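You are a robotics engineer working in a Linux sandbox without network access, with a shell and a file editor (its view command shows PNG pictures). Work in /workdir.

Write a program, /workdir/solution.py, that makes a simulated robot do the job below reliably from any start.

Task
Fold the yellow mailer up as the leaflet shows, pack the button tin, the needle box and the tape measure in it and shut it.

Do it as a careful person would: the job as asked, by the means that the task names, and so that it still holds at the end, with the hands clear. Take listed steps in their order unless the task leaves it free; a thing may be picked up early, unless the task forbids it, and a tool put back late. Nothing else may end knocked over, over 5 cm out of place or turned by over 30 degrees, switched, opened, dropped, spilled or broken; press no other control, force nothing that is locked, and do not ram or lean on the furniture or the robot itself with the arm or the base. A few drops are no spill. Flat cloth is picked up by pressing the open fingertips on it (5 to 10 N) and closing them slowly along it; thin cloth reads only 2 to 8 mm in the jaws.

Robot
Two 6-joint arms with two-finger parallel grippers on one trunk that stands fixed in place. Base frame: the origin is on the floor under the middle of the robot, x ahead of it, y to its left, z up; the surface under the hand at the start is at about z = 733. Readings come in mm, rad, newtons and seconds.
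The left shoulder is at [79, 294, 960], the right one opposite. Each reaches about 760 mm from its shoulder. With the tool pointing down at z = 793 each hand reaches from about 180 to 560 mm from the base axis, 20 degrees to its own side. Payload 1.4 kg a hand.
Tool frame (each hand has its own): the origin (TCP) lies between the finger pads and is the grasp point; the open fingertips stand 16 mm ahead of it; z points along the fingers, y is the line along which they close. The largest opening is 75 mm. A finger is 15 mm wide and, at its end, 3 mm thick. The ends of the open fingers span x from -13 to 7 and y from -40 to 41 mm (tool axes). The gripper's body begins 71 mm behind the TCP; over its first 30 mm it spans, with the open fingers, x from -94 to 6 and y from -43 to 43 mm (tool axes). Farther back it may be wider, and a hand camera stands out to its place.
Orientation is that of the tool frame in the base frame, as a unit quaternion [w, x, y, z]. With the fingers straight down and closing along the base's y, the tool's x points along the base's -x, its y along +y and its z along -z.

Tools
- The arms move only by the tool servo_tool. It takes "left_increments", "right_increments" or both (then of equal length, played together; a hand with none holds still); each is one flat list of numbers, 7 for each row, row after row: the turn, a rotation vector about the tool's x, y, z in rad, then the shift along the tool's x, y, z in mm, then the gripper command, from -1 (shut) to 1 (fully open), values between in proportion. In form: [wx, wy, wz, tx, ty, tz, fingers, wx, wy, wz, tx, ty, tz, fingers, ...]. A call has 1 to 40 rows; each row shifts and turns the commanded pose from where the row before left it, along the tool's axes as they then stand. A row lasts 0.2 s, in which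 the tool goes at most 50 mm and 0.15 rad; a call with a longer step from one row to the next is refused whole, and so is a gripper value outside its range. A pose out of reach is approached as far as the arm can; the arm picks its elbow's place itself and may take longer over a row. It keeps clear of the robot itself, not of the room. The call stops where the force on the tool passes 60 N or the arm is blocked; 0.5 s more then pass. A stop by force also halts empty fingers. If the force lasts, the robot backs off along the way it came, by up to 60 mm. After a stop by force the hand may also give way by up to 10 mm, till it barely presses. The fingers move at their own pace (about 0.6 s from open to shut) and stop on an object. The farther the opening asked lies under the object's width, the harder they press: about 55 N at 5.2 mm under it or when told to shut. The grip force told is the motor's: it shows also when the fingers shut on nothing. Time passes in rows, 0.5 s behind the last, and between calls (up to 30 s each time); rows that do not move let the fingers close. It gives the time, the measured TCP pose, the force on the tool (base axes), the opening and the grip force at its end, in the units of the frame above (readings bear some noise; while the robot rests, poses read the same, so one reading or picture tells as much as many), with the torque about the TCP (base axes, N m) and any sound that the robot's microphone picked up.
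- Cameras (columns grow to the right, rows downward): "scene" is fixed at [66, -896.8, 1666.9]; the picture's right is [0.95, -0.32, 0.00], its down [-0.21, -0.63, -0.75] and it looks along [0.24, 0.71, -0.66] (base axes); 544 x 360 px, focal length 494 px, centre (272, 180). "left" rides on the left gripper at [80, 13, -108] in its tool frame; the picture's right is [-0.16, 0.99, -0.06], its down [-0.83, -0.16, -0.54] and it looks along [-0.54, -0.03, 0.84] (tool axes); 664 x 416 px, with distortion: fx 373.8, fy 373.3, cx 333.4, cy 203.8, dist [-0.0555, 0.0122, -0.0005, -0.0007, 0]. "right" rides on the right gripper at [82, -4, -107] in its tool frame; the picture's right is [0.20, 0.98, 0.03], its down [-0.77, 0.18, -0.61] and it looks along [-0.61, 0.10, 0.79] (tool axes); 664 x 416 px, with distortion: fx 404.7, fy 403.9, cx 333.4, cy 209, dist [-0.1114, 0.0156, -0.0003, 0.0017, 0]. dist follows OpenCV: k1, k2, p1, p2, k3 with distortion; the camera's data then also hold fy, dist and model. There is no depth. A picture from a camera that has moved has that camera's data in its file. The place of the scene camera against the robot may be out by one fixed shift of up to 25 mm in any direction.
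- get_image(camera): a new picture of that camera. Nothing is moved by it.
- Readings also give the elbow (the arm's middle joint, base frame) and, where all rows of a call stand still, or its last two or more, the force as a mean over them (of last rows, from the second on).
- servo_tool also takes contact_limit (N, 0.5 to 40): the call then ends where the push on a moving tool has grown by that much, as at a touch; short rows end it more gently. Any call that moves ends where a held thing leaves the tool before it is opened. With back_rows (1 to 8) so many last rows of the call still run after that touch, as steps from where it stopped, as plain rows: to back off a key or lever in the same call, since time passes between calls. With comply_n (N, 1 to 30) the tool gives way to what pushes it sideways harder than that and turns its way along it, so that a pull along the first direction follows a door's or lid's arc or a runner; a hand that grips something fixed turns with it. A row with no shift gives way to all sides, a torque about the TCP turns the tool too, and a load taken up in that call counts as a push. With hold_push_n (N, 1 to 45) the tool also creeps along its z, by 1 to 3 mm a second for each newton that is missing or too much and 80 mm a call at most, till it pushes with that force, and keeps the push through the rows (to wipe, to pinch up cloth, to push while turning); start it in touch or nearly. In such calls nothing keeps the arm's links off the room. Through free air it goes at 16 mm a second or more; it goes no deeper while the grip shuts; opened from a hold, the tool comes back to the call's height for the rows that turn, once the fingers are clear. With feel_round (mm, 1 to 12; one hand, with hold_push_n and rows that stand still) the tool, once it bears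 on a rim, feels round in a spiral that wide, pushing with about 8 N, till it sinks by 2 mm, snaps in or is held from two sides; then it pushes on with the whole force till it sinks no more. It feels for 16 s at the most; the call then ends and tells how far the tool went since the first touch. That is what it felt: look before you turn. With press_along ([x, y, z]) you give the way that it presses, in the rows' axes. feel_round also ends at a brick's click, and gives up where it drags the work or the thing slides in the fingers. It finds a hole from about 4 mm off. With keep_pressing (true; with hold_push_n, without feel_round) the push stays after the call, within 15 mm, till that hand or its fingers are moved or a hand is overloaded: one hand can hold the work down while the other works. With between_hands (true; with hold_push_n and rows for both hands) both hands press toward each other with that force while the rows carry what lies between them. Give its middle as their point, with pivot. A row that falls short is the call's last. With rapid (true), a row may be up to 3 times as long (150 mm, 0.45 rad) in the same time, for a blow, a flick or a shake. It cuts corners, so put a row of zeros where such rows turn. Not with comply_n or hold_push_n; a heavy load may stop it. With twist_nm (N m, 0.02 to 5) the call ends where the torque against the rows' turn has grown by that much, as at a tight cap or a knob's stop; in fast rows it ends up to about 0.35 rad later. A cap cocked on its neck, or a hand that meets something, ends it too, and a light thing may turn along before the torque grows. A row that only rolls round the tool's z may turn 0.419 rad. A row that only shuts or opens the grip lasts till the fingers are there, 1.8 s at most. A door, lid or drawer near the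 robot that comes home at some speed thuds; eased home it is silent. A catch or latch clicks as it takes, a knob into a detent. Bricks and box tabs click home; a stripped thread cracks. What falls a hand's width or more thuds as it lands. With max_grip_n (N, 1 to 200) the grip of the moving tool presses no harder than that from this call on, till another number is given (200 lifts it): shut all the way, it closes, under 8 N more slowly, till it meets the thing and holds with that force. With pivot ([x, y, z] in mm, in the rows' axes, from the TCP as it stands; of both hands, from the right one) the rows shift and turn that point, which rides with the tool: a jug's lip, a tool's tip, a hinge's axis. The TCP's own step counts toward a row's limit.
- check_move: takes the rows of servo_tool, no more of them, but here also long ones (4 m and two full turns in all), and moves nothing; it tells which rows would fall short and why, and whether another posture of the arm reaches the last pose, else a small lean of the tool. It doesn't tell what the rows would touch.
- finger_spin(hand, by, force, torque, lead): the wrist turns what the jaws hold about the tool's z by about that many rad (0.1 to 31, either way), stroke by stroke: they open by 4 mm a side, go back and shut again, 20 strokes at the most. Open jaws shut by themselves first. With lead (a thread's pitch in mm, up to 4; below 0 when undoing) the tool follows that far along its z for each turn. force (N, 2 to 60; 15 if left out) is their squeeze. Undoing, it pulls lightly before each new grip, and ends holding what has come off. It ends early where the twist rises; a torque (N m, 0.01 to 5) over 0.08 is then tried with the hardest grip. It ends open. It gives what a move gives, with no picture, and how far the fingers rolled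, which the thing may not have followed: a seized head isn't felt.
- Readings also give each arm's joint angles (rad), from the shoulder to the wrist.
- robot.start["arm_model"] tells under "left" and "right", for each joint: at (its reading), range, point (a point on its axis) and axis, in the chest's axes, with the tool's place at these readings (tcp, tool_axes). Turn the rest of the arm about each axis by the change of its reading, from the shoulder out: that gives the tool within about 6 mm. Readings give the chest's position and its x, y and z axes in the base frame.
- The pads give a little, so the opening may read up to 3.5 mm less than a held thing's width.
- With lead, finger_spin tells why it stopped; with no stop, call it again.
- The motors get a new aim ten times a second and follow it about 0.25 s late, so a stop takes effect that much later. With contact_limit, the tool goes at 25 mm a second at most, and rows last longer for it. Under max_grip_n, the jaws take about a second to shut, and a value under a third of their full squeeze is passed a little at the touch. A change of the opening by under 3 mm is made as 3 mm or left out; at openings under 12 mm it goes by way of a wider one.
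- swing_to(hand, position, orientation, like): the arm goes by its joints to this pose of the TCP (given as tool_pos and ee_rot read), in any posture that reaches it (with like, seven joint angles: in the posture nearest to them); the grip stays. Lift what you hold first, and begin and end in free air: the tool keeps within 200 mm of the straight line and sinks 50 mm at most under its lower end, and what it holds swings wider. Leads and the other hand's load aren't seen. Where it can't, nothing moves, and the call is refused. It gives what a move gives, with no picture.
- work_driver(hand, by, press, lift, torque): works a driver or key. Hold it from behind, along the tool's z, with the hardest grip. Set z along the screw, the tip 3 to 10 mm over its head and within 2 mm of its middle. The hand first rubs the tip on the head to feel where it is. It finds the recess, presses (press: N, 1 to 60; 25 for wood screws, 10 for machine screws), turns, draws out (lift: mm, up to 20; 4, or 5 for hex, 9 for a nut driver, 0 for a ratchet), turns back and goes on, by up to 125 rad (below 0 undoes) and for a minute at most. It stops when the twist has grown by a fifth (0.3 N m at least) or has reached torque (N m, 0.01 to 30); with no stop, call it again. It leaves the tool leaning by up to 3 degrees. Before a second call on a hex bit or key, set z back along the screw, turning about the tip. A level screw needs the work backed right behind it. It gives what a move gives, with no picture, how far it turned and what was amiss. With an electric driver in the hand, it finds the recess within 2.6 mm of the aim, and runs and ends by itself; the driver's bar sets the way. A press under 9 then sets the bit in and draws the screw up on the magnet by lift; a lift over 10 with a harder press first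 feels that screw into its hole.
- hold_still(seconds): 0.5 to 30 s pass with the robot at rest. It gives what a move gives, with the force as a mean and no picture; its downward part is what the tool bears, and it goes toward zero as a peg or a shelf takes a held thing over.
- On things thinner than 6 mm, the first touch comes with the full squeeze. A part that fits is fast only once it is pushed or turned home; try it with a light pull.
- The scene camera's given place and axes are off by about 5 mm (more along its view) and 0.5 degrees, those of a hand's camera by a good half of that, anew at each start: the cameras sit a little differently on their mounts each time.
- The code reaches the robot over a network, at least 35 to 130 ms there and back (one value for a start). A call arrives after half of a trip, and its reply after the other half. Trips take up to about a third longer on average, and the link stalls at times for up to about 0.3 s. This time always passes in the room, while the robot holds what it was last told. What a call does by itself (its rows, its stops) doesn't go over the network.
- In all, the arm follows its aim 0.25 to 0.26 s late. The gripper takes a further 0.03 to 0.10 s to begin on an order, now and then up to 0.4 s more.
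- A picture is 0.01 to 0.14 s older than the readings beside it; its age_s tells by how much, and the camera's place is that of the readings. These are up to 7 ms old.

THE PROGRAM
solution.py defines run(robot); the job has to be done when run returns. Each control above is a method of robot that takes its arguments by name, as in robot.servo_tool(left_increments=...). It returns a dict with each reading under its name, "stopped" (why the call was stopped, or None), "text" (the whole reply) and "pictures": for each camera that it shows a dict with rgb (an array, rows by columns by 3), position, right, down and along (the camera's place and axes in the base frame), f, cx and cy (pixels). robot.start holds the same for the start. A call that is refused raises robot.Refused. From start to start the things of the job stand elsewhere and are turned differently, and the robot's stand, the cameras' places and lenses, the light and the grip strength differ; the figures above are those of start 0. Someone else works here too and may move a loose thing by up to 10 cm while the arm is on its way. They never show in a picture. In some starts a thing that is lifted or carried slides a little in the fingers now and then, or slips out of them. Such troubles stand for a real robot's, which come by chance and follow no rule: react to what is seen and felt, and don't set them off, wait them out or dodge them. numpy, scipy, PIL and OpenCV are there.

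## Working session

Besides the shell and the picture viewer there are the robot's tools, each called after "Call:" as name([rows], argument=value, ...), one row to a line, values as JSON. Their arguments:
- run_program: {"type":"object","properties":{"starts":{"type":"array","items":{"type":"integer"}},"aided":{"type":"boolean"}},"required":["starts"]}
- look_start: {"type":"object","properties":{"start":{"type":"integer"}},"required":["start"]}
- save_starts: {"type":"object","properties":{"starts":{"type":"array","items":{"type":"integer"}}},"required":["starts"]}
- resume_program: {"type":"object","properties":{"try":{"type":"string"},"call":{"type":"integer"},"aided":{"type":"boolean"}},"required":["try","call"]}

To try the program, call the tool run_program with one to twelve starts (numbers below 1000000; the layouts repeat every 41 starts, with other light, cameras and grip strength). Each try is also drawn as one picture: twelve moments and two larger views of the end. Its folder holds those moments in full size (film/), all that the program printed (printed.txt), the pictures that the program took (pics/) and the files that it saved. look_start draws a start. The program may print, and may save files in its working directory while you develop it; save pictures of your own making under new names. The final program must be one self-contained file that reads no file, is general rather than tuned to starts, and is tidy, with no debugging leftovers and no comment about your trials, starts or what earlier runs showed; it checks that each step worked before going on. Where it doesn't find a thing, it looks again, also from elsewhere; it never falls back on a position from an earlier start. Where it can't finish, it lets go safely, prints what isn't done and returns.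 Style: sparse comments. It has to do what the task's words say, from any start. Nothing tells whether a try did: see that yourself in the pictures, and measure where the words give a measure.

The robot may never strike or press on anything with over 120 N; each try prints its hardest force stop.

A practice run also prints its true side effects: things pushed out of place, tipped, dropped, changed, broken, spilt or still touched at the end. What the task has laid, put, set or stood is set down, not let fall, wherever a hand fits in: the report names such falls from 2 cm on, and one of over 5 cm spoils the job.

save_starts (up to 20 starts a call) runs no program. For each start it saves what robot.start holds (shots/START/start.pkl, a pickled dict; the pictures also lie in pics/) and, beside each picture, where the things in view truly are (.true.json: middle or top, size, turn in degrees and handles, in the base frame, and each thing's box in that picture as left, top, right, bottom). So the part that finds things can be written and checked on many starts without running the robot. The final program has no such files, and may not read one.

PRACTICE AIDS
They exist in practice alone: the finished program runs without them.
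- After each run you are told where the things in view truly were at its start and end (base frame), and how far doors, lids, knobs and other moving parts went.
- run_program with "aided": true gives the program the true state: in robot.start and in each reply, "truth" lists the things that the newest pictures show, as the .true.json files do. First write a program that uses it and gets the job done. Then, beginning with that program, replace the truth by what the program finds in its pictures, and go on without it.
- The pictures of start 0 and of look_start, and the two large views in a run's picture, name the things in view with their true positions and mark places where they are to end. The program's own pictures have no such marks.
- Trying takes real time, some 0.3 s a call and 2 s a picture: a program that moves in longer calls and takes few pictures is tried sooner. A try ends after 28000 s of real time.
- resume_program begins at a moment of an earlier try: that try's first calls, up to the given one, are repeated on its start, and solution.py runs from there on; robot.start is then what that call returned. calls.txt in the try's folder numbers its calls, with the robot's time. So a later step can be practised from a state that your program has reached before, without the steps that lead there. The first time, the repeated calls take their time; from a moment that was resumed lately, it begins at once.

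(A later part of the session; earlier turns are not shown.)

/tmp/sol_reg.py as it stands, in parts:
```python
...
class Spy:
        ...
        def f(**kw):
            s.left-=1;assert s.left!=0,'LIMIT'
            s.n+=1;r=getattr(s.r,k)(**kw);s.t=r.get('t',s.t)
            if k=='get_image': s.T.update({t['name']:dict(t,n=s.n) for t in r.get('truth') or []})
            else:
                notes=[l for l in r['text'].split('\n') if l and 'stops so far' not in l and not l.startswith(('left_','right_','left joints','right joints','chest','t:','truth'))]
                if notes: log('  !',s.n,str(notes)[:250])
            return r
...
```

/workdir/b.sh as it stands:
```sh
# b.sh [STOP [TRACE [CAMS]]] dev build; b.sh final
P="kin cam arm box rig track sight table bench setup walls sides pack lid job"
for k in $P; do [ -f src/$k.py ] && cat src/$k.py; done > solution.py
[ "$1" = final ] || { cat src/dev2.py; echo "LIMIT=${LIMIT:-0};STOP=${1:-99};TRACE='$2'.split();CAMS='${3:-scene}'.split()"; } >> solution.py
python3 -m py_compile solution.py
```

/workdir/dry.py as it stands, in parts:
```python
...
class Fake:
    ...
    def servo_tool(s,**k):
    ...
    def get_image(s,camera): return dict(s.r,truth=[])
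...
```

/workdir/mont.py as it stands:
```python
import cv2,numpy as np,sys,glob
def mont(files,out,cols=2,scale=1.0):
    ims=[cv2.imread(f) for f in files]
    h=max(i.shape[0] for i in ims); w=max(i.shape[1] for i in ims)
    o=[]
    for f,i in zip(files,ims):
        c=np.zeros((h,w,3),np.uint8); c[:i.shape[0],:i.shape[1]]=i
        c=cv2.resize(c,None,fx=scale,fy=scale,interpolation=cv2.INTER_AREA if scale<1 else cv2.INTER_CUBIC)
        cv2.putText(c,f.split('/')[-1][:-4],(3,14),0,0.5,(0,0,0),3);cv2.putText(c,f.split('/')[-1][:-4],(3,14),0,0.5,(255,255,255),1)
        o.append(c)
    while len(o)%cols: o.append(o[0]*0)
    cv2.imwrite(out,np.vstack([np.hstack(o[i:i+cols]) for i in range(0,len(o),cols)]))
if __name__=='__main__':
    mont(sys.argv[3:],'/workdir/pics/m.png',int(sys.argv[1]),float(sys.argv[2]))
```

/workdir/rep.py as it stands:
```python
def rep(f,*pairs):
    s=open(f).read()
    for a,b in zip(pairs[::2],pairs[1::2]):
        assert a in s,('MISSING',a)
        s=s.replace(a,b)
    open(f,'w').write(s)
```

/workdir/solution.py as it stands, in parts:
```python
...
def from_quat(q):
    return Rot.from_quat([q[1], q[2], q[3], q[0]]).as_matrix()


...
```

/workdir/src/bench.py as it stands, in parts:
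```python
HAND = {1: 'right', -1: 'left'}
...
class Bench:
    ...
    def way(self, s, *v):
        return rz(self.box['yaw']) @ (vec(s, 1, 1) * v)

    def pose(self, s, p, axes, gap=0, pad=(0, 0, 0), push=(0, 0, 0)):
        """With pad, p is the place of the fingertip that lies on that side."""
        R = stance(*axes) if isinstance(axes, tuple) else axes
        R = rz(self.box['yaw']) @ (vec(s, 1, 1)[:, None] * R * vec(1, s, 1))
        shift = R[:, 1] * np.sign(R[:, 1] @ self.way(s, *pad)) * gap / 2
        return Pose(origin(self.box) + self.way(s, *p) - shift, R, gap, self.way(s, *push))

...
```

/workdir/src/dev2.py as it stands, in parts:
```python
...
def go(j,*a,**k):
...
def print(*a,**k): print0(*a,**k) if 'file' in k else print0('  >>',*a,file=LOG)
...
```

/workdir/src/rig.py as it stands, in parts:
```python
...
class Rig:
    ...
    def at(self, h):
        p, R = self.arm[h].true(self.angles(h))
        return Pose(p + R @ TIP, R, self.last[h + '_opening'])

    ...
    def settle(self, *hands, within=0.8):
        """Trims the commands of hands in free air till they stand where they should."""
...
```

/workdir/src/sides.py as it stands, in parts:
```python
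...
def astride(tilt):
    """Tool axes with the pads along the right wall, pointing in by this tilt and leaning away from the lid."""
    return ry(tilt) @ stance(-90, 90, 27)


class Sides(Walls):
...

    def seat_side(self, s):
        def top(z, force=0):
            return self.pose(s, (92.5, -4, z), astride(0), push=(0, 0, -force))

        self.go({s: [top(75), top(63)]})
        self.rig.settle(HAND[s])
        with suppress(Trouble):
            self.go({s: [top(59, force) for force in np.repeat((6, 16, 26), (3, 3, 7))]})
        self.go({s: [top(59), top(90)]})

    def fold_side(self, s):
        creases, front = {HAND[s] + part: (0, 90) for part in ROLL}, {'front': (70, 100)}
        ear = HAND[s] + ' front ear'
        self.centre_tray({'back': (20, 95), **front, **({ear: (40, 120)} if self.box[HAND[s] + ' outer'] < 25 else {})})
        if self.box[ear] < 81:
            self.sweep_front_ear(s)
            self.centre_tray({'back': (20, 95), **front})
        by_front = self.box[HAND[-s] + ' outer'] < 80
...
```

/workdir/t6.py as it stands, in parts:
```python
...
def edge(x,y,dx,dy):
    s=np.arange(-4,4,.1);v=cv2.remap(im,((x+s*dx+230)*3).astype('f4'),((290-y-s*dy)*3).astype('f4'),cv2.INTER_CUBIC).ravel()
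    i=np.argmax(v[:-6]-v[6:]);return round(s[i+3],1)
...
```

```bash
cd /workdir && cat pv.py; ls runs/137_start54/pics | tr '\n' ' ' | cut -c1-1500
```

```text
# pv.py RUN cols scale call... : pictures taken at these calls -> pics/m.png
import sys,glob
from mont import mont
run=sorted(glob.glob(f'runs/{sys.argv[1]}*'))[0]
calls=[int(l.split()[0]) for l in open(run+'/calls.txt') if 'get_image' in l];pics=sorted(glob.glob(run+'/pics/*.png'),key=lambda f:int(f.split('/')[-1].split('_')[0]))
of=dict(zip(calls[::-1],pics[::-1]));mont([of[int(n)] for n in sys.argv[4:]],'pics/m.png',int(sys.argv[2]),float(sys.argv[3]))
000_left.json 000_left.png 000_right.json 000_right.png 000_scene.json 000_scene.png 003_right.json 003_right.png 004_left.json 004_left.png 008_right.json 008_right.png 009_left.json 009_left.png 013_right.json 013_right.png 014_left.json 014_left.png 018_right.json 018_right.png 019_left.json 019_left.png 022_right.json 022_right.png 023_left.json 023_left.png 027_right.json 027_right.png 028_left.json 028_left.png 031_right.json 031_right.png 032_left.json 032_left.png 036_right.json 036_right.png 037_left.json 037_left.png 040_right.json 040_right.png 041_left.json 041_left.png 045_right.json 045_right.png 046_left.json 046_left.png 050_right.json 050_right.png 051_left.json 051_left.png 054_right.json 054_right.png 056_left.json 056_left.png 061_left.json 061_left.png 066_left.json 066_left.png 110_left.json 110_left.png 115_right.json 115_right.png 116_left.json 116_left.png 128_right.json 128_right.png 129_left.json 129_left.png 133_right.json 133_right.png 134_left.json 134_left.png 137_right.json 137_right.png 138_left.json 138_left.png 142_right.json 142_right.png 143_left.json 143_left.png 146_right.json 146_right.png 147_left.json 147_left.png 150_right.json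 150_right.png 151_left.json 151_left.png 155_right.json 155_right.png 156_left.json 156_left.png 159_right.json 159_right.png 160_left.json 160_left.png 164_right.json 164_right.png 165_left.json 165_left.png 168_right.json 168_right.png 169_left.json 169_left.png 172_right.json 172_right.png 173_left.json 173
```

```bash
cd /workdir && python3 - <<'E'
from mont import mont
import glob
F=[glob.glob('runs/137_start%d/pics/%d_*.png'%k)[0] for k in ((54,527),(54,537),(44,569),(44,580),(50,558),(50,569))]
mont(F,'pics/m.png',2,1.0)
E
sed -n 500,546p runs/137_start54/calls.txt | tr '\n' ';'; echo; sed -n 545,578p runs/137_start50/calls.txt | tr '\n' ';'
```

```text
500 793.7 s servo_tool;501 795.3 s servo_tool;502 796.7 s servo_tool;503 798.3 s servo_tool;504 799.7 s servo_tool;505 801.1 s servo_tool;506 802.5 s servo_tool;507 803.9 s servo_tool;508 805.2 s servo_tool;509 807.0 s servo_tool;510 808.4 s servo_tool;511 810.0 s servo_tool;512 811.6 s servo_tool;513 812.6 s servo_tool;514 814.2 s servo_tool;515 815.6 s servo_tool;516 818.2 s servo_tool;517 822.8 s hold_still;518 825.0 s servo_tool;519 827.1 s servo_tool;520 828.3 s servo_tool;521 830.1 s servo_tool;522 831.7 s servo_tool;523 833.3 s servo_tool;524 834.4 s hold_still;525 834.5 s get_image;526 837.3 s hold_still;527 837.4 s get_image;528 839.6 s servo_tool;529 840.4 s servo_tool;530 841.2 s servo_tool;531 842.0 s servo_tool;532 846.2 s servo_tool;533 848.6 s servo_tool;534 849.6 s servo_tool;535 851.6 s servo_tool;536 852.7 s hold_still;537 852.8 s get_image;538 856.6 s servo_tool;539 858.6 s servo_tool;540 859.8 s servo_tool;541 861.6 s servo_tool;542 863.2 s servo_tool;543 864.8 s servo_tool;544 865.8 s hold_still;545 865.9 s get_image;546 866.1 s get_image;
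545 858.6 s servo_tool;546 860.0 s servo_tool;547 862.6 s servo_tool;548 867.2 s hold_still;549 869.4 s servo_tool;550 871.2 s servo_tool;551 872.4 s servo_tool;552 874.2 s servo_tool;553 875.8 s servo_tool;554 877.4 s servo_tool;555 878.5 s hold_still;556 878.6 s get_image;557 885.0 s hold_still;558 885.1 s get_image;559 887.3 s servo_tool;560 888.1 s servo_tool;561 888.9 s servo_tool;562 889.9 s servo_tool;563 890.7 s servo_tool;564 894.9 s servo_tool;565 897.3 s servo_tool;566 898.3 s servo_tool;567 900.3 s servo_tool;568 901.4 s hold_still;569 901.5 s get_image;570 904.9 s servo_tool;571 907.1 s servo_tool;572 908.3 s servo_tool;573 910.1 s servo_tool;574 911.7 s servo_tool;575 913.3 s servo_tool;576 914.4 s hold_still;577 914.5 s get_image;578 914.6 s get_image;Traceback (most recent call last):
  File "<stdin>", line 3, in <module>
IndexError: list index out of range
```

View /workdir/pics/m.png

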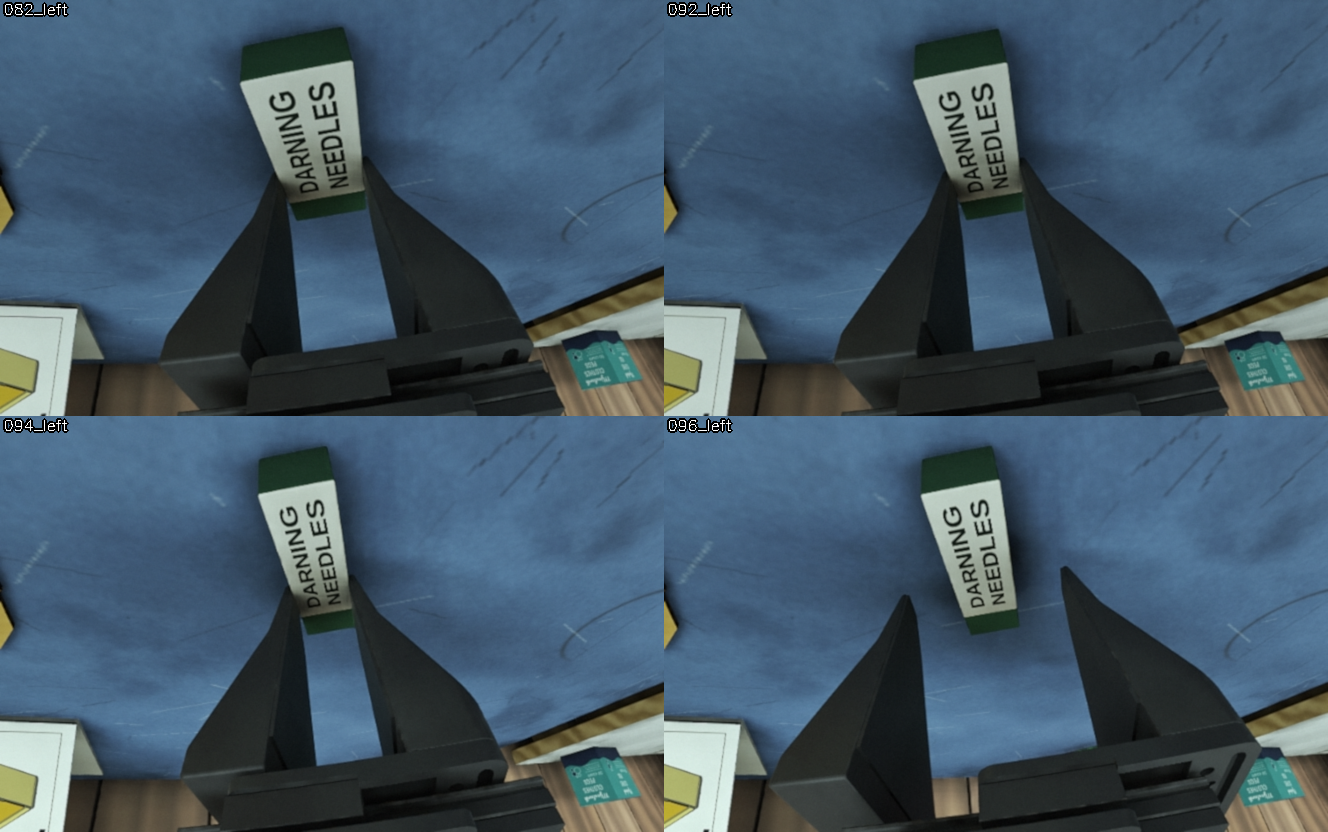

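```bash
cd /workdir && cat > pw.py <<'E'
# pw.py cols scale RUN:call ... -> pics/m.png
import sys,glob
from mont import mont
def pic(run,n):
    run='runs/'+run
    calls=[int(l.split()[0]) for l in open(run+'/calls.txt') if 'get_image' in l];pics=sorted(glob.glob(run+'/pics/*.png'),key=lambda f:int(f.split('/')[-1].split('_')[0]))
    return dict(zip(calls[::-1],pics[::-1]))[int(n)]
mont([pic(*a.split(':')) for a in sys.argv[3:]],'pics/m.png',int(sys.argv[1]),float(sys.argv[2]))
E
python3 pw.py 2 1 137_start54:527 137_start54:537 137_start44:569 137_start44:580 137_start50:558 137_start50:569
```

```text
(no output)
```

View /workdir/pics/m.png

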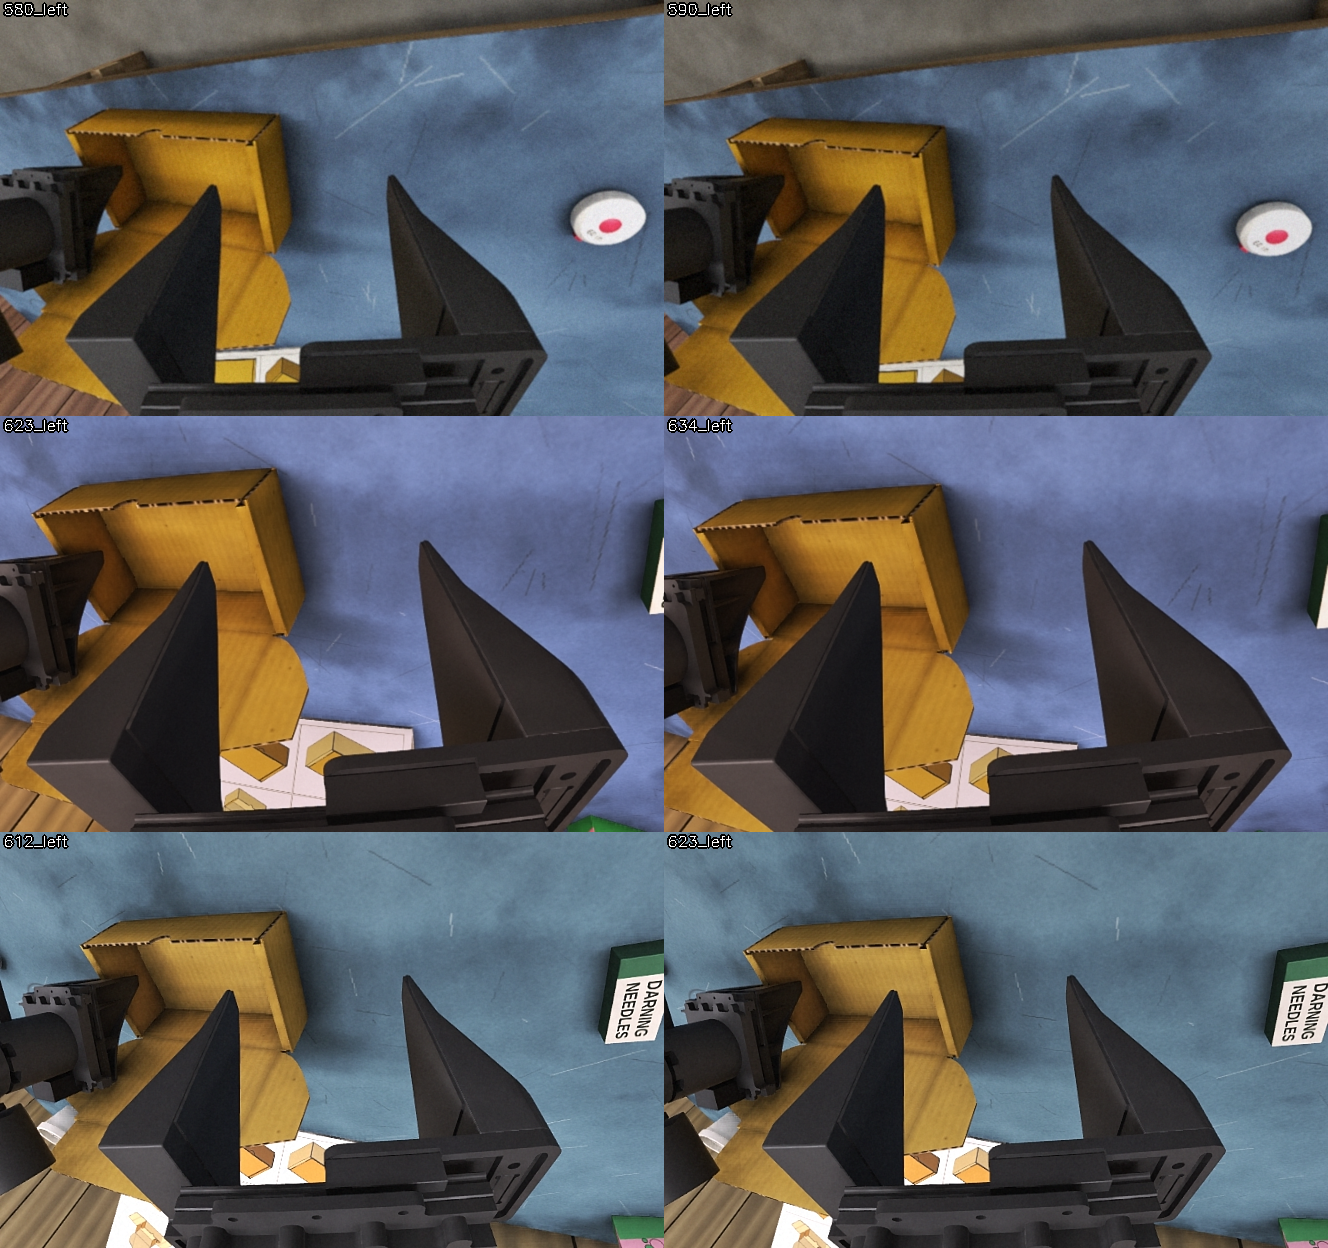

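```bash
cd /workdir && cat > probe.py <<'E'
import numpy as np
from scipy.spatial.transform import Rotation as Rot
def run(robot):
    def tell(tag):
        r=robot.get_image(camera='left');T={t['name']:t for t in r['truth']}
        print(tag,[(k[19:],round(t['now'],1)) for k,t in T.items() if 'left' in k and 'wall' in k],r['left_tool_pos'],r['left_force'],T['yellow mailer']['centre'],T['yellow mailer']['tilt'])
        return r
    def move(r,d):
        q=r['left_ee_rot'];R=Rot.from_quat([*q[1:],q[0]]).as_matrix()
        a=robot.servo_tool(left_increments=[0,0,0,*map(float,R.T@np.array(d)/2),-1]*2+[0,0,0,0,0,0,-1]*5)
        if a['stopped'] or 'heard' in a['text']: print(a['stopped'],'heard' in a['text'])
    r=tell('at')
    for d in STEPS:
        move(r,d);r=tell(d)
STEPS=[(0,0,0),(0,0,-12),(0,0,-12),(0,-6,0)]
E
cp probe.py solution.py
```

```text
(no output)
```

Call:
resume_program(try="137_start54", call=532, aided=true)

```text
start 54: the program crashed; ended at 846 s after 1 calls; force stops 0; side effects: mk box right side is still touched; mk box right inner is still touched; mk box front is still touched; mk box left inner is still touched; picture: runs/138_start54/film.png
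truly, at the start (base frame, mm): yellow mailer middle [421.0, -17.0, 739.0], turned -89.0 degrees; button tin middle [678.0, -290.0, 748.0], turned -78.0 degrees; yellow mailer inside top [425.0, -17.0, 740.0], turned -89.0 degrees; needle box middle [534.0, 245.0, 747.0], turned -121.0 degrees; tape measure middle [425.0, 371.0, 747.0], turned 58.0 degrees; yellow mailer left inner wall middle [416.0, 170.0, 739.0], turned to 0.0 degrees (shut 90.0, open 0.0); yellow mailer left front ear middle [333.0, 102.0, 739.0], turned to -0.0 degrees (shut 90.0, open 0.0); yellow mailer left wall top middle [417.0, 140.0, 739.0], turned to 0.0 degrees (shut 90.0, open 0.0); yellow mailer left outer wall middle [418.0, 109.0, 739.0], turned to -0.0 degrees (shut 90.0, open 0.0); yellow mailer front wall middle [335.0, -19.0, 739.0], turned to 0.0 degrees (shut 90.0, open 0.0); yellow mailer right front ear middle [339.0, -140.0, 739.0], turned to -0.0 degrees (shut 90.0, open 0.0); yellow mailer left back ear middle [503.0, 106.0, 739.0], turned to 0.0 degrees (shut 90.0, open 0.0); yellow mailer right outer wall middle [425.0, -143.0, 739.0], turned to -0.0 degrees (shut 90.0, open 0.0); yellow mailer right wall top middle [425.0, -174.0, 739.0], turned to 0.0 degrees (shut 90.0, open 0.0); yellow mailer right inner wall middle [426.0, -204.0, 739.0], turned to 0.0 degrees (shut 90.0, open 0.0); yellow mailer back wall middle [508.0, -15.0, 739.0], turned to -0.0 degrees (shut 90.0, open 0.0)
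truly, at the end (base frame, mm): yellow mailer middle [406.0, -7.0, 739.0], turned -91.0 degrees; button tin middle [678.0, -290.0, 748.0], turned -78.0 degrees; needle box middle [402.0, 480.0, 747.0], turned -154.0 degrees; tape measure middle [425.0, 371.0, 747.0], turned 58.0 degrees; yellow mailer right outer wall middle [404.0, -105.0, 766.0], turned to 89.9 degrees (shut 90.0, open 0.0); yellow mailer right inner wall middle [404.0, -98.0, 766.0], turned to 87.4 degrees (shut 90.0, open 0.0); yellow mailer right wall top middle [404.0, -101.0, 794.0], turned to 93.2 degrees (shut 90.0, open 0.0); yellow mailer left front ear middle [376.0, 89.0, 765.0], turned to 89.5 degrees (shut 90.0, open 0.0); yellow mailer right front ear middle [371.0, -101.0, 765.0], turned to 89.6 degrees (shut 90.0, open 0.0); yellow mailer left inner wall middle [409.0, 85.0, 768.0], turned to 98.7 degrees (shut 90.0, open 0.0); yellow mailer left outer wall middle [409.0, 92.0, 766.0], turned to 89.6 degrees (shut 90.0, open 0.0); yellow mailer left wall top middle [409.0, 89.0, 794.0], turned to 80.4 degrees (shut 90.0, open 0.0); yellow mailer front wall middle [347.0, -5.0, 766.0], turned to 90.0 degrees (shut 90.0, open 0.0); yellow mailer right lid wing middle [465.0, -115.0, 853.0], turned to 0.0 degrees (shut 90.0, open 0.0); yellow mailer back wall middle [466.0, -8.0, 766.0], turned to 89.2 degrees (shut 90.0, open 0.0); yellow mailer left lid wing middle [470.0, 99.0, 853.0], turned to 0.0 degrees (shut 90.0, open 0.0)
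truly, parts that move: yellow mailer left inner wall turns from 90 (shut) to 0 (open) degrees: 0 at the start, 0 to 109.8 on the way, 98.7 at the end; yellow mailer left front ear turns from 90 (shut) to 0 (open) degrees: -0 at the start, -27.9 to 163.3 on the way, 89.5 at the end; yellow mailer left wall top turns from 90 (shut) to 0 (open) degrees: 0 at the start, 0 to 99.2 on the way, 80.4 at the end; yellow mailer left outer wall turns from 90 (shut) to 0 (open) degrees: -0 at the start, -0 to 90.5 on the way, 89.6 at the end; yellow mailer front wall turns from 90 (shut) to 0 (open) degrees: 0 at the start, 0 to 146.7 on the way, 90 at the end; yellow mailer right front ear turns from 90 (shut) to 0 (open) degrees: -0 at the start, -27.9 to 151.3 on the way, 89.6 at the end; yellow mailer left back ear turns from 90 (shut) to 0 (open) degrees: 0 at the start, 0 to 151.3 on the way, 89.5 at the end; yellow mailer right outer wall turns from 90 (shut) to 0 (open) degrees: -0 at the start, -0 to 90.8 on the way, 89.9 at the end
Traceback (most recent call last):
  File "solution.py", line 12, in run
    r=tell('at')
  File "solution.py", line 6, in tell
    print(tag,[(k[19:],round(t['now'],1)) for k,t in T.items() if 'left' in k and 'wall' in k],r['left_tool_pos'],r['left_force'],T['yellow mailer']['centre'],T['yellow mailer']['tilt'])
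                                                                                               ~^^^^^^^^^^^^^^^^^
KeyError: 'left_tool_pos'
```

```bash
cd /workdir && sed -i "s/r=robot.get_image(camera='left');T={t\['name'\]:t for t in r\['truth'\]}/T={t['name']:t for t in robot.get_image(camera='left')['truth']};r=robot.hold_still(seconds=.5)/; s/,T\['yellow mailer'\]\['centre'\],T\['yellow mailer'\]\['tilt'\]//" probe.py && cp probe.py solution.py && ls runs/138_start54/pics && python3 -c "
import cv2,glob
f=sorted(glob.glob('runs/138_start54/pics/*left.png'))[-1];im=cv2.imread(f);cv2.imwrite('pics/m.png',cv2.resize(im[40:340,130:530],None,fx=2.5,fy=2.5,interpolation=cv2.INTER_CUBIC))"
```

```text
587_left.json
587_left.png
```

View /workdir/pics/m.png

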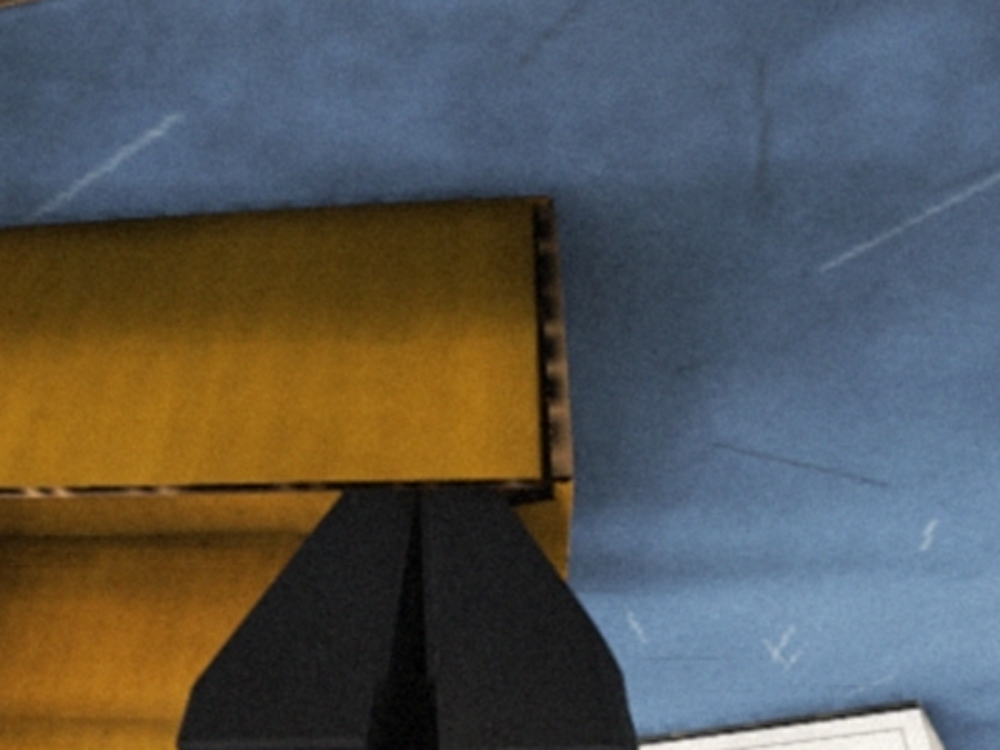

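Call:
resume_program(try="137_start54", call=532, aided=true)

```text
start 54: the program ran to its end; ended at 860 s after 14 calls; force stops 0; side effects: mk box right side is still touched; mk box right inner is still touched; mk box front is still touched; mk box left inner is still touched; picture: runs/139_start54/film.png
truly, at the start (base frame, mm): yellow mailer middle [421.0, -17.0, 739.0], turned -89.0 degrees; button tin middle [678.0, -290.0, 748.0], turned -78.0 degrees; yellow mailer inside top [425.0, -17.0, 740.0], turned -89.0 degrees; needle box middle [534.0, 245.0, 747.0], turned -121.0 degrees; tape measure middle [425.0, 371.0, 747.0], turned 58.0 degrees; yellow mailer left inner wall middle [416.0, 170.0, 739.0], turned to 0.0 degrees (shut 90.0, open 0.0); yellow mailer left front ear middle [333.0, 102.0, 739.0], turned to -0.0 degrees (shut 90.0, open 0.0); yellow mailer left wall top middle [417.0, 140.0, 739.0], turned to 0.0 degrees (shut 90.0, open 0.0); yellow mailer left outer wall middle [418.0, 109.0, 739.0], turned to -0.0 degrees (shut 90.0, open 0.0); yellow mailer front wall middle [335.0, -19.0, 739.0], turned to 0.0 degrees (shut 90.0, open 0.0); yellow mailer right front ear middle [339.0, -140.0, 739.0], turned to -0.0 degrees (shut 90.0, open 0.0); yellow mailer left back ear middle [503.0, 106.0, 739.0], turned to 0.0 degrees (shut 90.0, open 0.0); yellow mailer right outer wall middle [425.0, -143.0, 739.0], turned to -0.0 degrees (shut 90.0, open 0.0); yellow mailer right wall top middle [425.0, -174.0, 739.0], turned to 0.0 degrees (shut 90.0, open 0.0); yellow mailer right inner wall middle [426.0, -204.0, 739.0], turned to 0.0 degrees (shut 90.0, open 0.0); yellow mailer back wall middle [508.0, -15.0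, 739.0], turned to -0.0 degrees (shut 90.0, open 0.0)
truly, at the end (base frame, mm): yellow mailer middle [406.0, -6.0, 739.0], turned -91.0 degrees; button tin middle [678.0, -290.0, 748.0], turned -78.0 degrees; needle box middle [402.0, 480.0, 747.0], turned -154.0 degrees; tape measure middle [425.0, 371.0, 747.0], turned 58.0 degrees; yellow mailer right outer wall middle [404.0, -105.0, 766.0], turned to 89.9 degrees (shut 90.0, open 0.0); yellow mailer right inner wall middle [404.0, -98.0, 766.0], turned to 87.4 degrees (shut 90.0, open 0.0); yellow mailer right wall top middle [404.0, -101.0, 794.0], turned to 93.2 degrees (shut 90.0, open 0.0); yellow mailer left front ear middle [374.0, 89.0, 766.0], turned to 89.5 degrees (shut 90.0, open 0.0); yellow mailer right front ear middle [370.0, -101.0, 766.0], turned to 89.6 degrees (shut 90.0, open 0.0); yellow mailer left inner wall middle [408.0, 85.0, 768.0], turned to 96.8 degrees (shut 90.0, open 0.0); yellow mailer left outer wall middle [409.0, 92.0, 766.0], turned to 89.5 degrees (shut 90.0, open 0.0); yellow mailer left wall top middle [408.0, 89.0, 794.0], turned to 82.4 degrees (shut 90.0, open 0.0); yellow mailer front wall middle [346.0, -5.0, 766.0], turned to 86.8 degrees (shut 90.0, open 0.0); yellow mailer right lid wing middle [465.0, -115.0, 853.0], turned to 0.0 degrees (shut 90.0, open 0.0); yellow mailer back wall middle [466.0, -8.0, 766.0], turned to 89.3 degrees (shut 90.0, open 0.0); yellow mailer lid middle [467.0, -8.0, 851.0], turned to -0.5 degrees (shut 90.0, open 0.0)
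truly, parts that move: yellow mailer left inner wall turns from 90 (shut) to 0 (open) degrees: 0 at the start, 0 to 98.7 on the way, 96.8 at the end; yellow mailer left front ear turns from 90 (shut) to 0 (open) degrees: -0 at the start, -0 to 89.5 on the way, 89.5 at the end; yellow mailer left wall top turns from 90 (shut) to 0 (open) degrees: 0 at the start, 0 to 82.4 on the way, 82.4 at the end; yellow mailer left outer wall turns from 90 (shut) to 0 (open) degrees: -0 at the start, -0 to 89.6 on the way, 89.5 at the end; yellow mailer front wall turns from 90 (shut) to 0 (open) degrees: 0 at the start, 0 to 90 on the way, 86.8 at the end; yellow mailer right front ear turns from 90 (shut) to 0 (open) degrees: -0 at the start, -0 to 89.6 on the way, 89.6 at the end; yellow mailer left back ear turns from 90 (shut) to 0 (open) degrees: 0 at the start, 0 to 0 on the way, 0 at the end; yellow mailer right outer wall turns from 90 (shut) to 0 (open) degrees: -0 at the start, -0 to 89.9 on the way, 89.9 at the end
at [('inner wall', 98.7), ('outer wall', 89.6), ('wall top', 80.4)] [362.3, 72.6, 773.2] [2.0, -5.7, 10.1]
(0, 0, 0) [('inner wall', 98.7), ('outer wall', 89.6), ('wall top', 80.4)] [362.3, 72.6, 773.1] [0.8, -6.0, 9.6]
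(0, 0, -12) [('inner wall', 98.4), ('outer wall', 89.5), ('wall top', 80.8)] [360.7, 72.1, 767.5] [2.3, -7.7, 13.8]
(0, 0, -12) [('inner wall', 97.2), ('outer wall', 89.5), ('wall top', 82.0)] [361.5, 69.3, 761.9] [0.9, -7.7, 18.1]
(0, -6, 0) [('inner wall', 96.8), ('outer wall', 89.5), ('wall top', 82.4)] [361.6, 66.9, 757.7] [1.4, -7.2, 16.3]
```

```bash
cd /workdir && python3 - <<'E'
from rep import rep
rep('src/sides.py','''    def seat_side(self, s):
        def top(z, force=0):
            return self.pose(s, (92.5, -4, z), astride(0), push=(0, 0, -force))

        self.go({s: [top(75), top(63)]})
        self.rig.settle(HAND[s])
        with suppress(Trouble):
            self.go({s: [top(59, force) for force in np.repeat((6, 16, 26), (3, 3, 7))]})
        self.go({s: [top(59), top(90)]})
''','''    def seat_side(self, s):
        """Presses on the wall's top; fingertips that slide off it try again nearer to its other edge."""
        def top(z, force=0):
            return self.pose(s, (x, -4, z), astride(0), push=(0, 0, -force))

        x = 93.5
        for _ in range(4):
            self.go({s: [top(75), top(63)]})
            self.rig.settle(HAND[s])
            with suppress(Trouble):
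                self.go({s: [top(59, force) for force in np.repeat((6, 16, 26), (3, 3, 7))]})
            slip = self.at(s).p - top(59).p
            self.go({s: [top(59), top(90)]})
            if slip[2] > -7:
                return
            x -= 3 * np.sign(slip @ self.way(s, 1, 0, 0))
''')
E
LIMIT=1500 sh b.sh 99 seat_side
```

```text
(no output)
```

Call:
run_program(starts=[44,54,60,61,64,67,70,72,74,75,80,107], aided=true)

```text
start 44: the program ran to its end; ended at 1412 s after 930 calls; force stops 0; side effects: none; picture: runs/140_start44/film.png
truly, at the start (base frame, mm): yellow mailer middle [318.0, -76.0, 722.0], turned -117.0 degrees; button tin middle [369.0, -339.0, 733.0], turned -159.0 degrees; yellow mailer inside top [322.0, -78.0, 724.0], turned -117.0 degrees; needle box middle [561.0, 268.0, 731.0], turned -28.0 degrees; tape measure middle [339.0, 230.0, 730.0], turned -120.0 degrees; yellow mailer right back ear middle [338.0, -223.0, 722.0], turned to 0.0 degrees (shut 90.0, open 0.0); yellow mailer back wall middle [395.0, -116.0, 722.0], turned to -0.0 degrees (shut 90.0, open 0.0); yellow mailer right outer wall middle [260.0, -188.0, 722.0], turned to -0.0 degrees (shut 90.0, open 0.0); yellow mailer right lid wing middle [422.0, -251.0, 722.0], turned to 0.0 degrees (shut 90.0, open 0.0); yellow mailer right wall top middle [246.0, -216.0, 722.0], turned to 0.0 degrees (shut 90.0, open 0.0); yellow mailer lid middle [470.0, -155.0, 722.0], turned to -0.0 degrees (shut 90.0, open 0.0); yellow mailer right inner wall middle [232.0, -243.0, 722.0], turned to 0.0 degrees (shut 90.0, open 0.0); yellow mailer right front ear middle [187.0, -145.0, 722.0], turned to -0.0 degrees (shut 90.0, open 0.0); yellow mailer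 left front ear middle [298.0, 70.0, 722.0], turned to -0.0 degrees (shut 90.0, open 0.0); yellow mailer front wall middle [241.0, -37.0, 722.0], turned to 0.0 degrees (shut 90.0, open 0.0); yellow mailer tuck flap middle [543.0, -193.0, 722.0], turned to -0.0 degrees (shut 90.0, open 0.0)
truly, at the end (base frame, mm): yellow mailer middle [390.0, -5.0, 722.0], turned -86.0 degrees; yellow mailer left wall top middle [383.0, 90.0, 777.0], turned to 92.7 degrees (shut 90.0, open 0.0); yellow mailer right wall top middle [397.0, -100.0, 777.0], turned to 92.0 degrees (shut 90.0, open 0.0); yellow mailer left outer wall middle [383.0, 93.0, 750.0], turned to 89.5 degrees (shut 90.0, open 0.0); yellow mailer left lid wing middle [384.0, 82.0, 755.0], turned to 88.9 degrees (shut 90.0, open 0.0); yellow mailer left inner wall middle [384.0, 86.0, 750.0], turned to 86.6 degrees (shut 90.0, open 0.0); yellow mailer right outer wall middle [397.0, -103.0, 750.0], turned to 89.5 degrees (shut 90.0, open 0.0); yellow mailer right lid wing middle [396.0, -92.0, 755.0], turned to 88.9 degrees (shut 90.0, open 0.0); yellow mailer right inner wall middle [396.0, -96.0, 750.0], turned to 87.3 degrees (shut 90.0, open 0.0); yellow mailer lid middle [391.0, -5.0, 775.0], turned to 91.3 degrees (shut 90.0, open 0.0); yellow mailer front wall middle [331.0, -9.0, 749.0], turned to 89.3 degrees (shut 90.0, open 0.0); yellow mailer tuck flap middle [334.0, -9.0, 748.0], turned to 88.2 degrees (shut 90.0, open 0.0); yellow mailer back wall middle [448.0, -1.0, 750.0], turned to 91.0 degrees (shut 90.0, open 0.0)
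truly, parts that move: yellow mailer right back ear turns from 90 (shut) to 0 (open) degrees: 0 at the start, 0 to 151.6 on the way, 89.5 at the end; yellow mailer back wall turns from 90 (shut) to 0 (open) degrees: -0 at the start, -0 to 91.4 on the way, 91 at the end; yellow mailer right outer wall turns from 90 (shut) to 0 (open) degrees: -0 at the start, -0 to 90.5 on the way, 89.5 at the end; yellow mailer right lid wing turns from 90 (shut) to 0 (open) degrees: 0 at the start, 0 to 151.3 on the way, 88.9 at the end; yellow mailer right wall top turns from 90 (shut) to 0 (open) degrees: 0 at the start, 0 to 99.1 on the way, 92 at the end; yellow mailer lid turns from 90 (shut) to 0 (open) degrees: -0 at the start, -2.4 to 91.3 on the way, 91.3 at the end; yellow mailer right inner wall turns from 90 (shut) to 0 (open) degrees: 0 at the start, 0 to 109.5 on the way, 87.3 at the end; yellow mailer right front ear turns from 90 (shut) to 0 (open) degrees: -0 at the start, -27.9 to 149.7 on the way, 89.5 at the end

start 54: the program ran to its end; ended at 1430 s after 946 calls; force stops 0; side effects: none; picture: runs/140_start54/film.png
truly, at the start (base frame, mm): yellow mailer middle [421.0, -17.0, 739.0], turned -89.0 degrees; button tin middle [678.0, -290.0, 748.0], turned -78.0 degrees; yellow mailer inside top [425.0, -17.0, 740.0], turned -89.0 degrees; needle box middle [534.0, 245.0, 747.0], turned -121.0 degrees; tape measure middle [425.0, 371.0, 747.0], turned 58.0 degrees; yellow mailer left inner wall middle [416.0, 170.0, 739.0], turned to 0.0 degrees (shut 90.0, open 0.0); yellow mailer left front ear middle [333.0, 102.0, 739.0], turned to -0.0 degrees (shut 90.0, open 0.0); yellow mailer left wall top middle [417.0, 140.0,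 739.0], turned to 0.0 degrees (shut 90.0, open 0.0); yellow mailer left outer wall middle [418.0, 109.0, 739.0], turned to -0.0 degrees (shut 90.0, open 0.0); yellow mailer front wall middle [335.0, -19.0, 739.0], turned to 0.0 degrees (shut 90.0, open 0.0); yellow mailer right front ear middle [339.0, -140.0, 739.0], turned to -0.0 degrees (shut 90.0, open 0.0); yellow mailer left back ear middle [503.0, 106.0, 739.0], turned to 0.0 degrees (shut 90.0, open 0.0); yellow mailer right outer wall middle [425.0, -143.0, 739.0], turned to -0.0 degrees (shut 90.0, open 0.0); yellow mailer right wall top middle [425.0, -174.0, 739.0], turned to 0.0 degrees (shut 90.0, open 0.0); yellow mailer right inner wall middle [426.0, -204.0, 739.0], turned to 0.0 degrees (shut 90.0, open 0.0); yellow mailer back wall middle [508.0, -15.0, 739.0], turned to -0.0 degrees (shut 90.0, open 0.0)
truly, at the end (base frame, mm): yellow mailer middle [386.0, -4.0, 739.0], turned -86.0 degrees; yellow mailer left wall top middle [380.0, 91.0, 794.0], turned to 93.5 degrees (shut 90.0, open 0.0); yellow mailer right wall top middle [392.0, -99.0, 794.0], turned to 93.0 degrees (shut 90.0, open 0.0); yellow mailer left outer wall middle [380.0, 94.0, 766.0], turned to 89.5 degrees (shut 90.0, open 0.0); yellow mailer left lid wing middle [380.0, 83.0, 771.0], turned to 88.9 degrees (shut 90.0, open 0.0); yellow mailer left inner wall middle [380.0, 87.0, 766.0], turned to 85.8 degrees (shut 90.0, open 0.0); yellow mailer right outer wall middle [392.0, -102.0, 766.0], turned to 89.5 degrees (shut 90.0, open 0.0); yellow mailer right lid wing middle [391.0, -91.0, 771.0], turned to 88.9 degrees (shut 90.0, open 0.0); yellow mailer right inner wall middle [391.0, -95.0, 766.0], turned to 86.3 degrees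 (shut 90.0, open 0.0); yellow mailer lid middle [386.0, -4.0, 791.0], turned to 91.3 degrees (shut 90.0, open 0.0); yellow mailer front wall middle [327.0, -8.0, 766.0], turned to 89.3 degrees (shut 90.0, open 0.0); yellow mailer back wall middle [444.0, 0.0, 766.0], turned to 91.0 degrees (shut 90.0, open 0.0)
truly, parts that move: yellow mailer left inner wall turns from 90 (shut) to 0 (open) degrees: 0 at the start, 0 to 108.5 on the way, 85.8 at the end; yellow mailer left front ear turns from 90 (shut) to 0 (open) degrees: -0 at the start, -27.7 to 155.2 on the way, 89.5 at the end; yellow mailer left wall top turns from 90 (shut) to 0 (open) degrees: 0 at the start, 0 to 99.6 on the way, 93.5 at the end; yellow mailer left outer wall turns from 90 (shut) to 0 (open) degrees: -0 at the start, -0 to 90.5 on the way, 89.5 at the end; yellow mailer front wall turns from 90 (shut) to 0 (open) degrees: 0 at the start, 0 to 146.1 on the way, 89.3 at the end; yellow mailer right front ear turns from 90 (shut) to 0 (open) degrees: -0 at the start, -27.7 to 158.1 on the way, 89.5 at the end; yellow mailer left back ear turns from 90 (shut) to 0 (open) degrees: 0 at the start, 0 to 152.4 on the way, 89.5 at the end; yellow mailer right outer wall turns from 90 (shut) to 0 (open) degrees: -0 at the start, -0 to 90.6 on the way, 89.5 at the end

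start 60: the program ran to its end; ended at 1462 s after 957 calls; force stops 0; side effects: none; picture: runs/140_start60/film.png
truly, at the start (base frame, mm): yellow mailer middle [435.0, -45.0, 732.0], turned -179.0 degrees; button tin middle [308.0, 271.0, 743.0], turned 62.0 degrees; yellow mailer inside top [435.0, -49.0, 734.0], turned -179.0 degrees; needle box middle [463.0, 243.0, 741.0], turned -2.0 degrees; tape measure middle [334.0, -390.0, 740.0], turned -166.0 degrees; yellow mailer right front ear middle [312.0, 38.0, 732.0], turned to -0.0 degrees (shut 90.0, open 0.0); yellow mailer front wall middle [433.0, 41.0, 732.0], turned to 0.0 degrees (shut 90.0, open 0.0); yellow mailer right back ear middle [316.0, -133.0, 732.0], turned to 0.0 degrees (shut 90.0, open 0.0); yellow mailer right lid wing middle [331.0, -220.0, 732.0], turned to 0.0 degrees (shut 90.0, open 0.0); yellow mailer right wall top middle [278.0, -48.0, 732.0], turned to 0.0 degrees (shut 90.0, open 0.0); yellow mailer right outer wall middle [309.0, -48.0, 732.0], turned to -0.0 degrees (shut 90.0, open 0.0); yellow mailer right inner wall middle [248.0, -49.0, 732.0], turned to 0.0 degrees (shut 90.0, open 0.0); yellow mailer back wall middle [436.0, -132.0, 732.0], turned to -0.0 degrees (shut 90.0, open 0.0); yellow mailer left front ear middle [554.0, 42.0, 732.0], turned to -0.0 degrees (shut 90.0, open 0.0); yellow mailer lid middle [438.0, -217.0, 732.0], turned to -0.0 degrees (shut 90.0, open 0.0); yellow mailer tuck flap middle [440.0, -298.0, 732.0], turned to -0.0 degrees (shut 90.0, open 0.0)
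truly, at the end (base frame, mm): yellow mailer middle [384.0, 5.0, 732.0], turned -84.0 degrees; yellow mailer left wall top middle [375.0, 100.0, 787.0], turned to 92.7 degrees (shut 90.0, open 0.0); yellow mailer right wall top middle [394.0, -90.0, 787.0], turned to 91.7 degrees (shut 90.0, open 0.0); yellow mailer left outer wall middle [374.0, 103.0, 760.0], turned to 89.5 degrees (shut 90.0, open 0.0); yellow mailer right outer wall middle [394.0, -93.0, 760.0], turned to 89.5 degrees (shut 90.0, open 0.0); yellow mailer left inner wall middle [375.0, 96.0, 760.0], turned to 86.5 degrees (shut 90.0, open 0.0); yellow mailer right lid wing middle [393.0, -82.0, 765.0], turned to 88.9 degrees (shut 90.0, open 0.0); yellow mailer right inner wall middle [393.0, -86.0, 760.0], turned to 87.6 degrees (shut 90.0, open 0.0); yellow mailer lid middle [385.0, 5.0, 785.0], turned to 91.5 degrees (shut 90.0, open 0.0); yellow mailer front wall middle [325.0, -1.0, 759.0], turned to 89.4 degrees (shut 90.0, open 0.0); yellow mailer back wall middle [443.0, 11.0, 760.0], turned to 90.8 degrees (shut 90.0, open 0.0); leaflet middle [725.0, -195.0, 863.0], turned -107.0 degrees
truly, parts that move: yellow mailer right front ear turns from 90 (shut) to 0 (open) degrees: -0 at the start, -30.3 to 161.1 on the way, 89.5 at the end; yellow mailer front wall turns from 90 (shut) to 0 (open) degrees: 0 at the start, 0 to 147.4 on the way, 89.4 at the end; yellow mailer right back ear turns from 90 (shut) to 0 (open) degrees: 0 at the start, 0 to 151.3 on the way, 89.5 at the end; yellow mailer right lid wing turns from 90 (shut) to 0 (open) degrees: 0 at the start, 0 to 150.2 on the way, 88.9 at the end; yellow mailer right wall top turns from 90 (shut) to 0 (open) degrees: 0 at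 the start, 0 to 99.3 on the way, 91.7 at the end; yellow mailer right outer wall turns from 90 (shut) to 0 (open) degrees: -0 at the start, -0 to 90.6 on the way, 89.5 at the end; yellow mailer right inner wall turns from 90 (shut) to 0 (open) degrees: 0 at the start, 0 to 108.9 on the way, 87.6 at the end; yellow mailer back wall turns from 90 (shut) to 0 (open) degrees: -0 at the start, -0 to 91.4 on the way, 90.8 at the end

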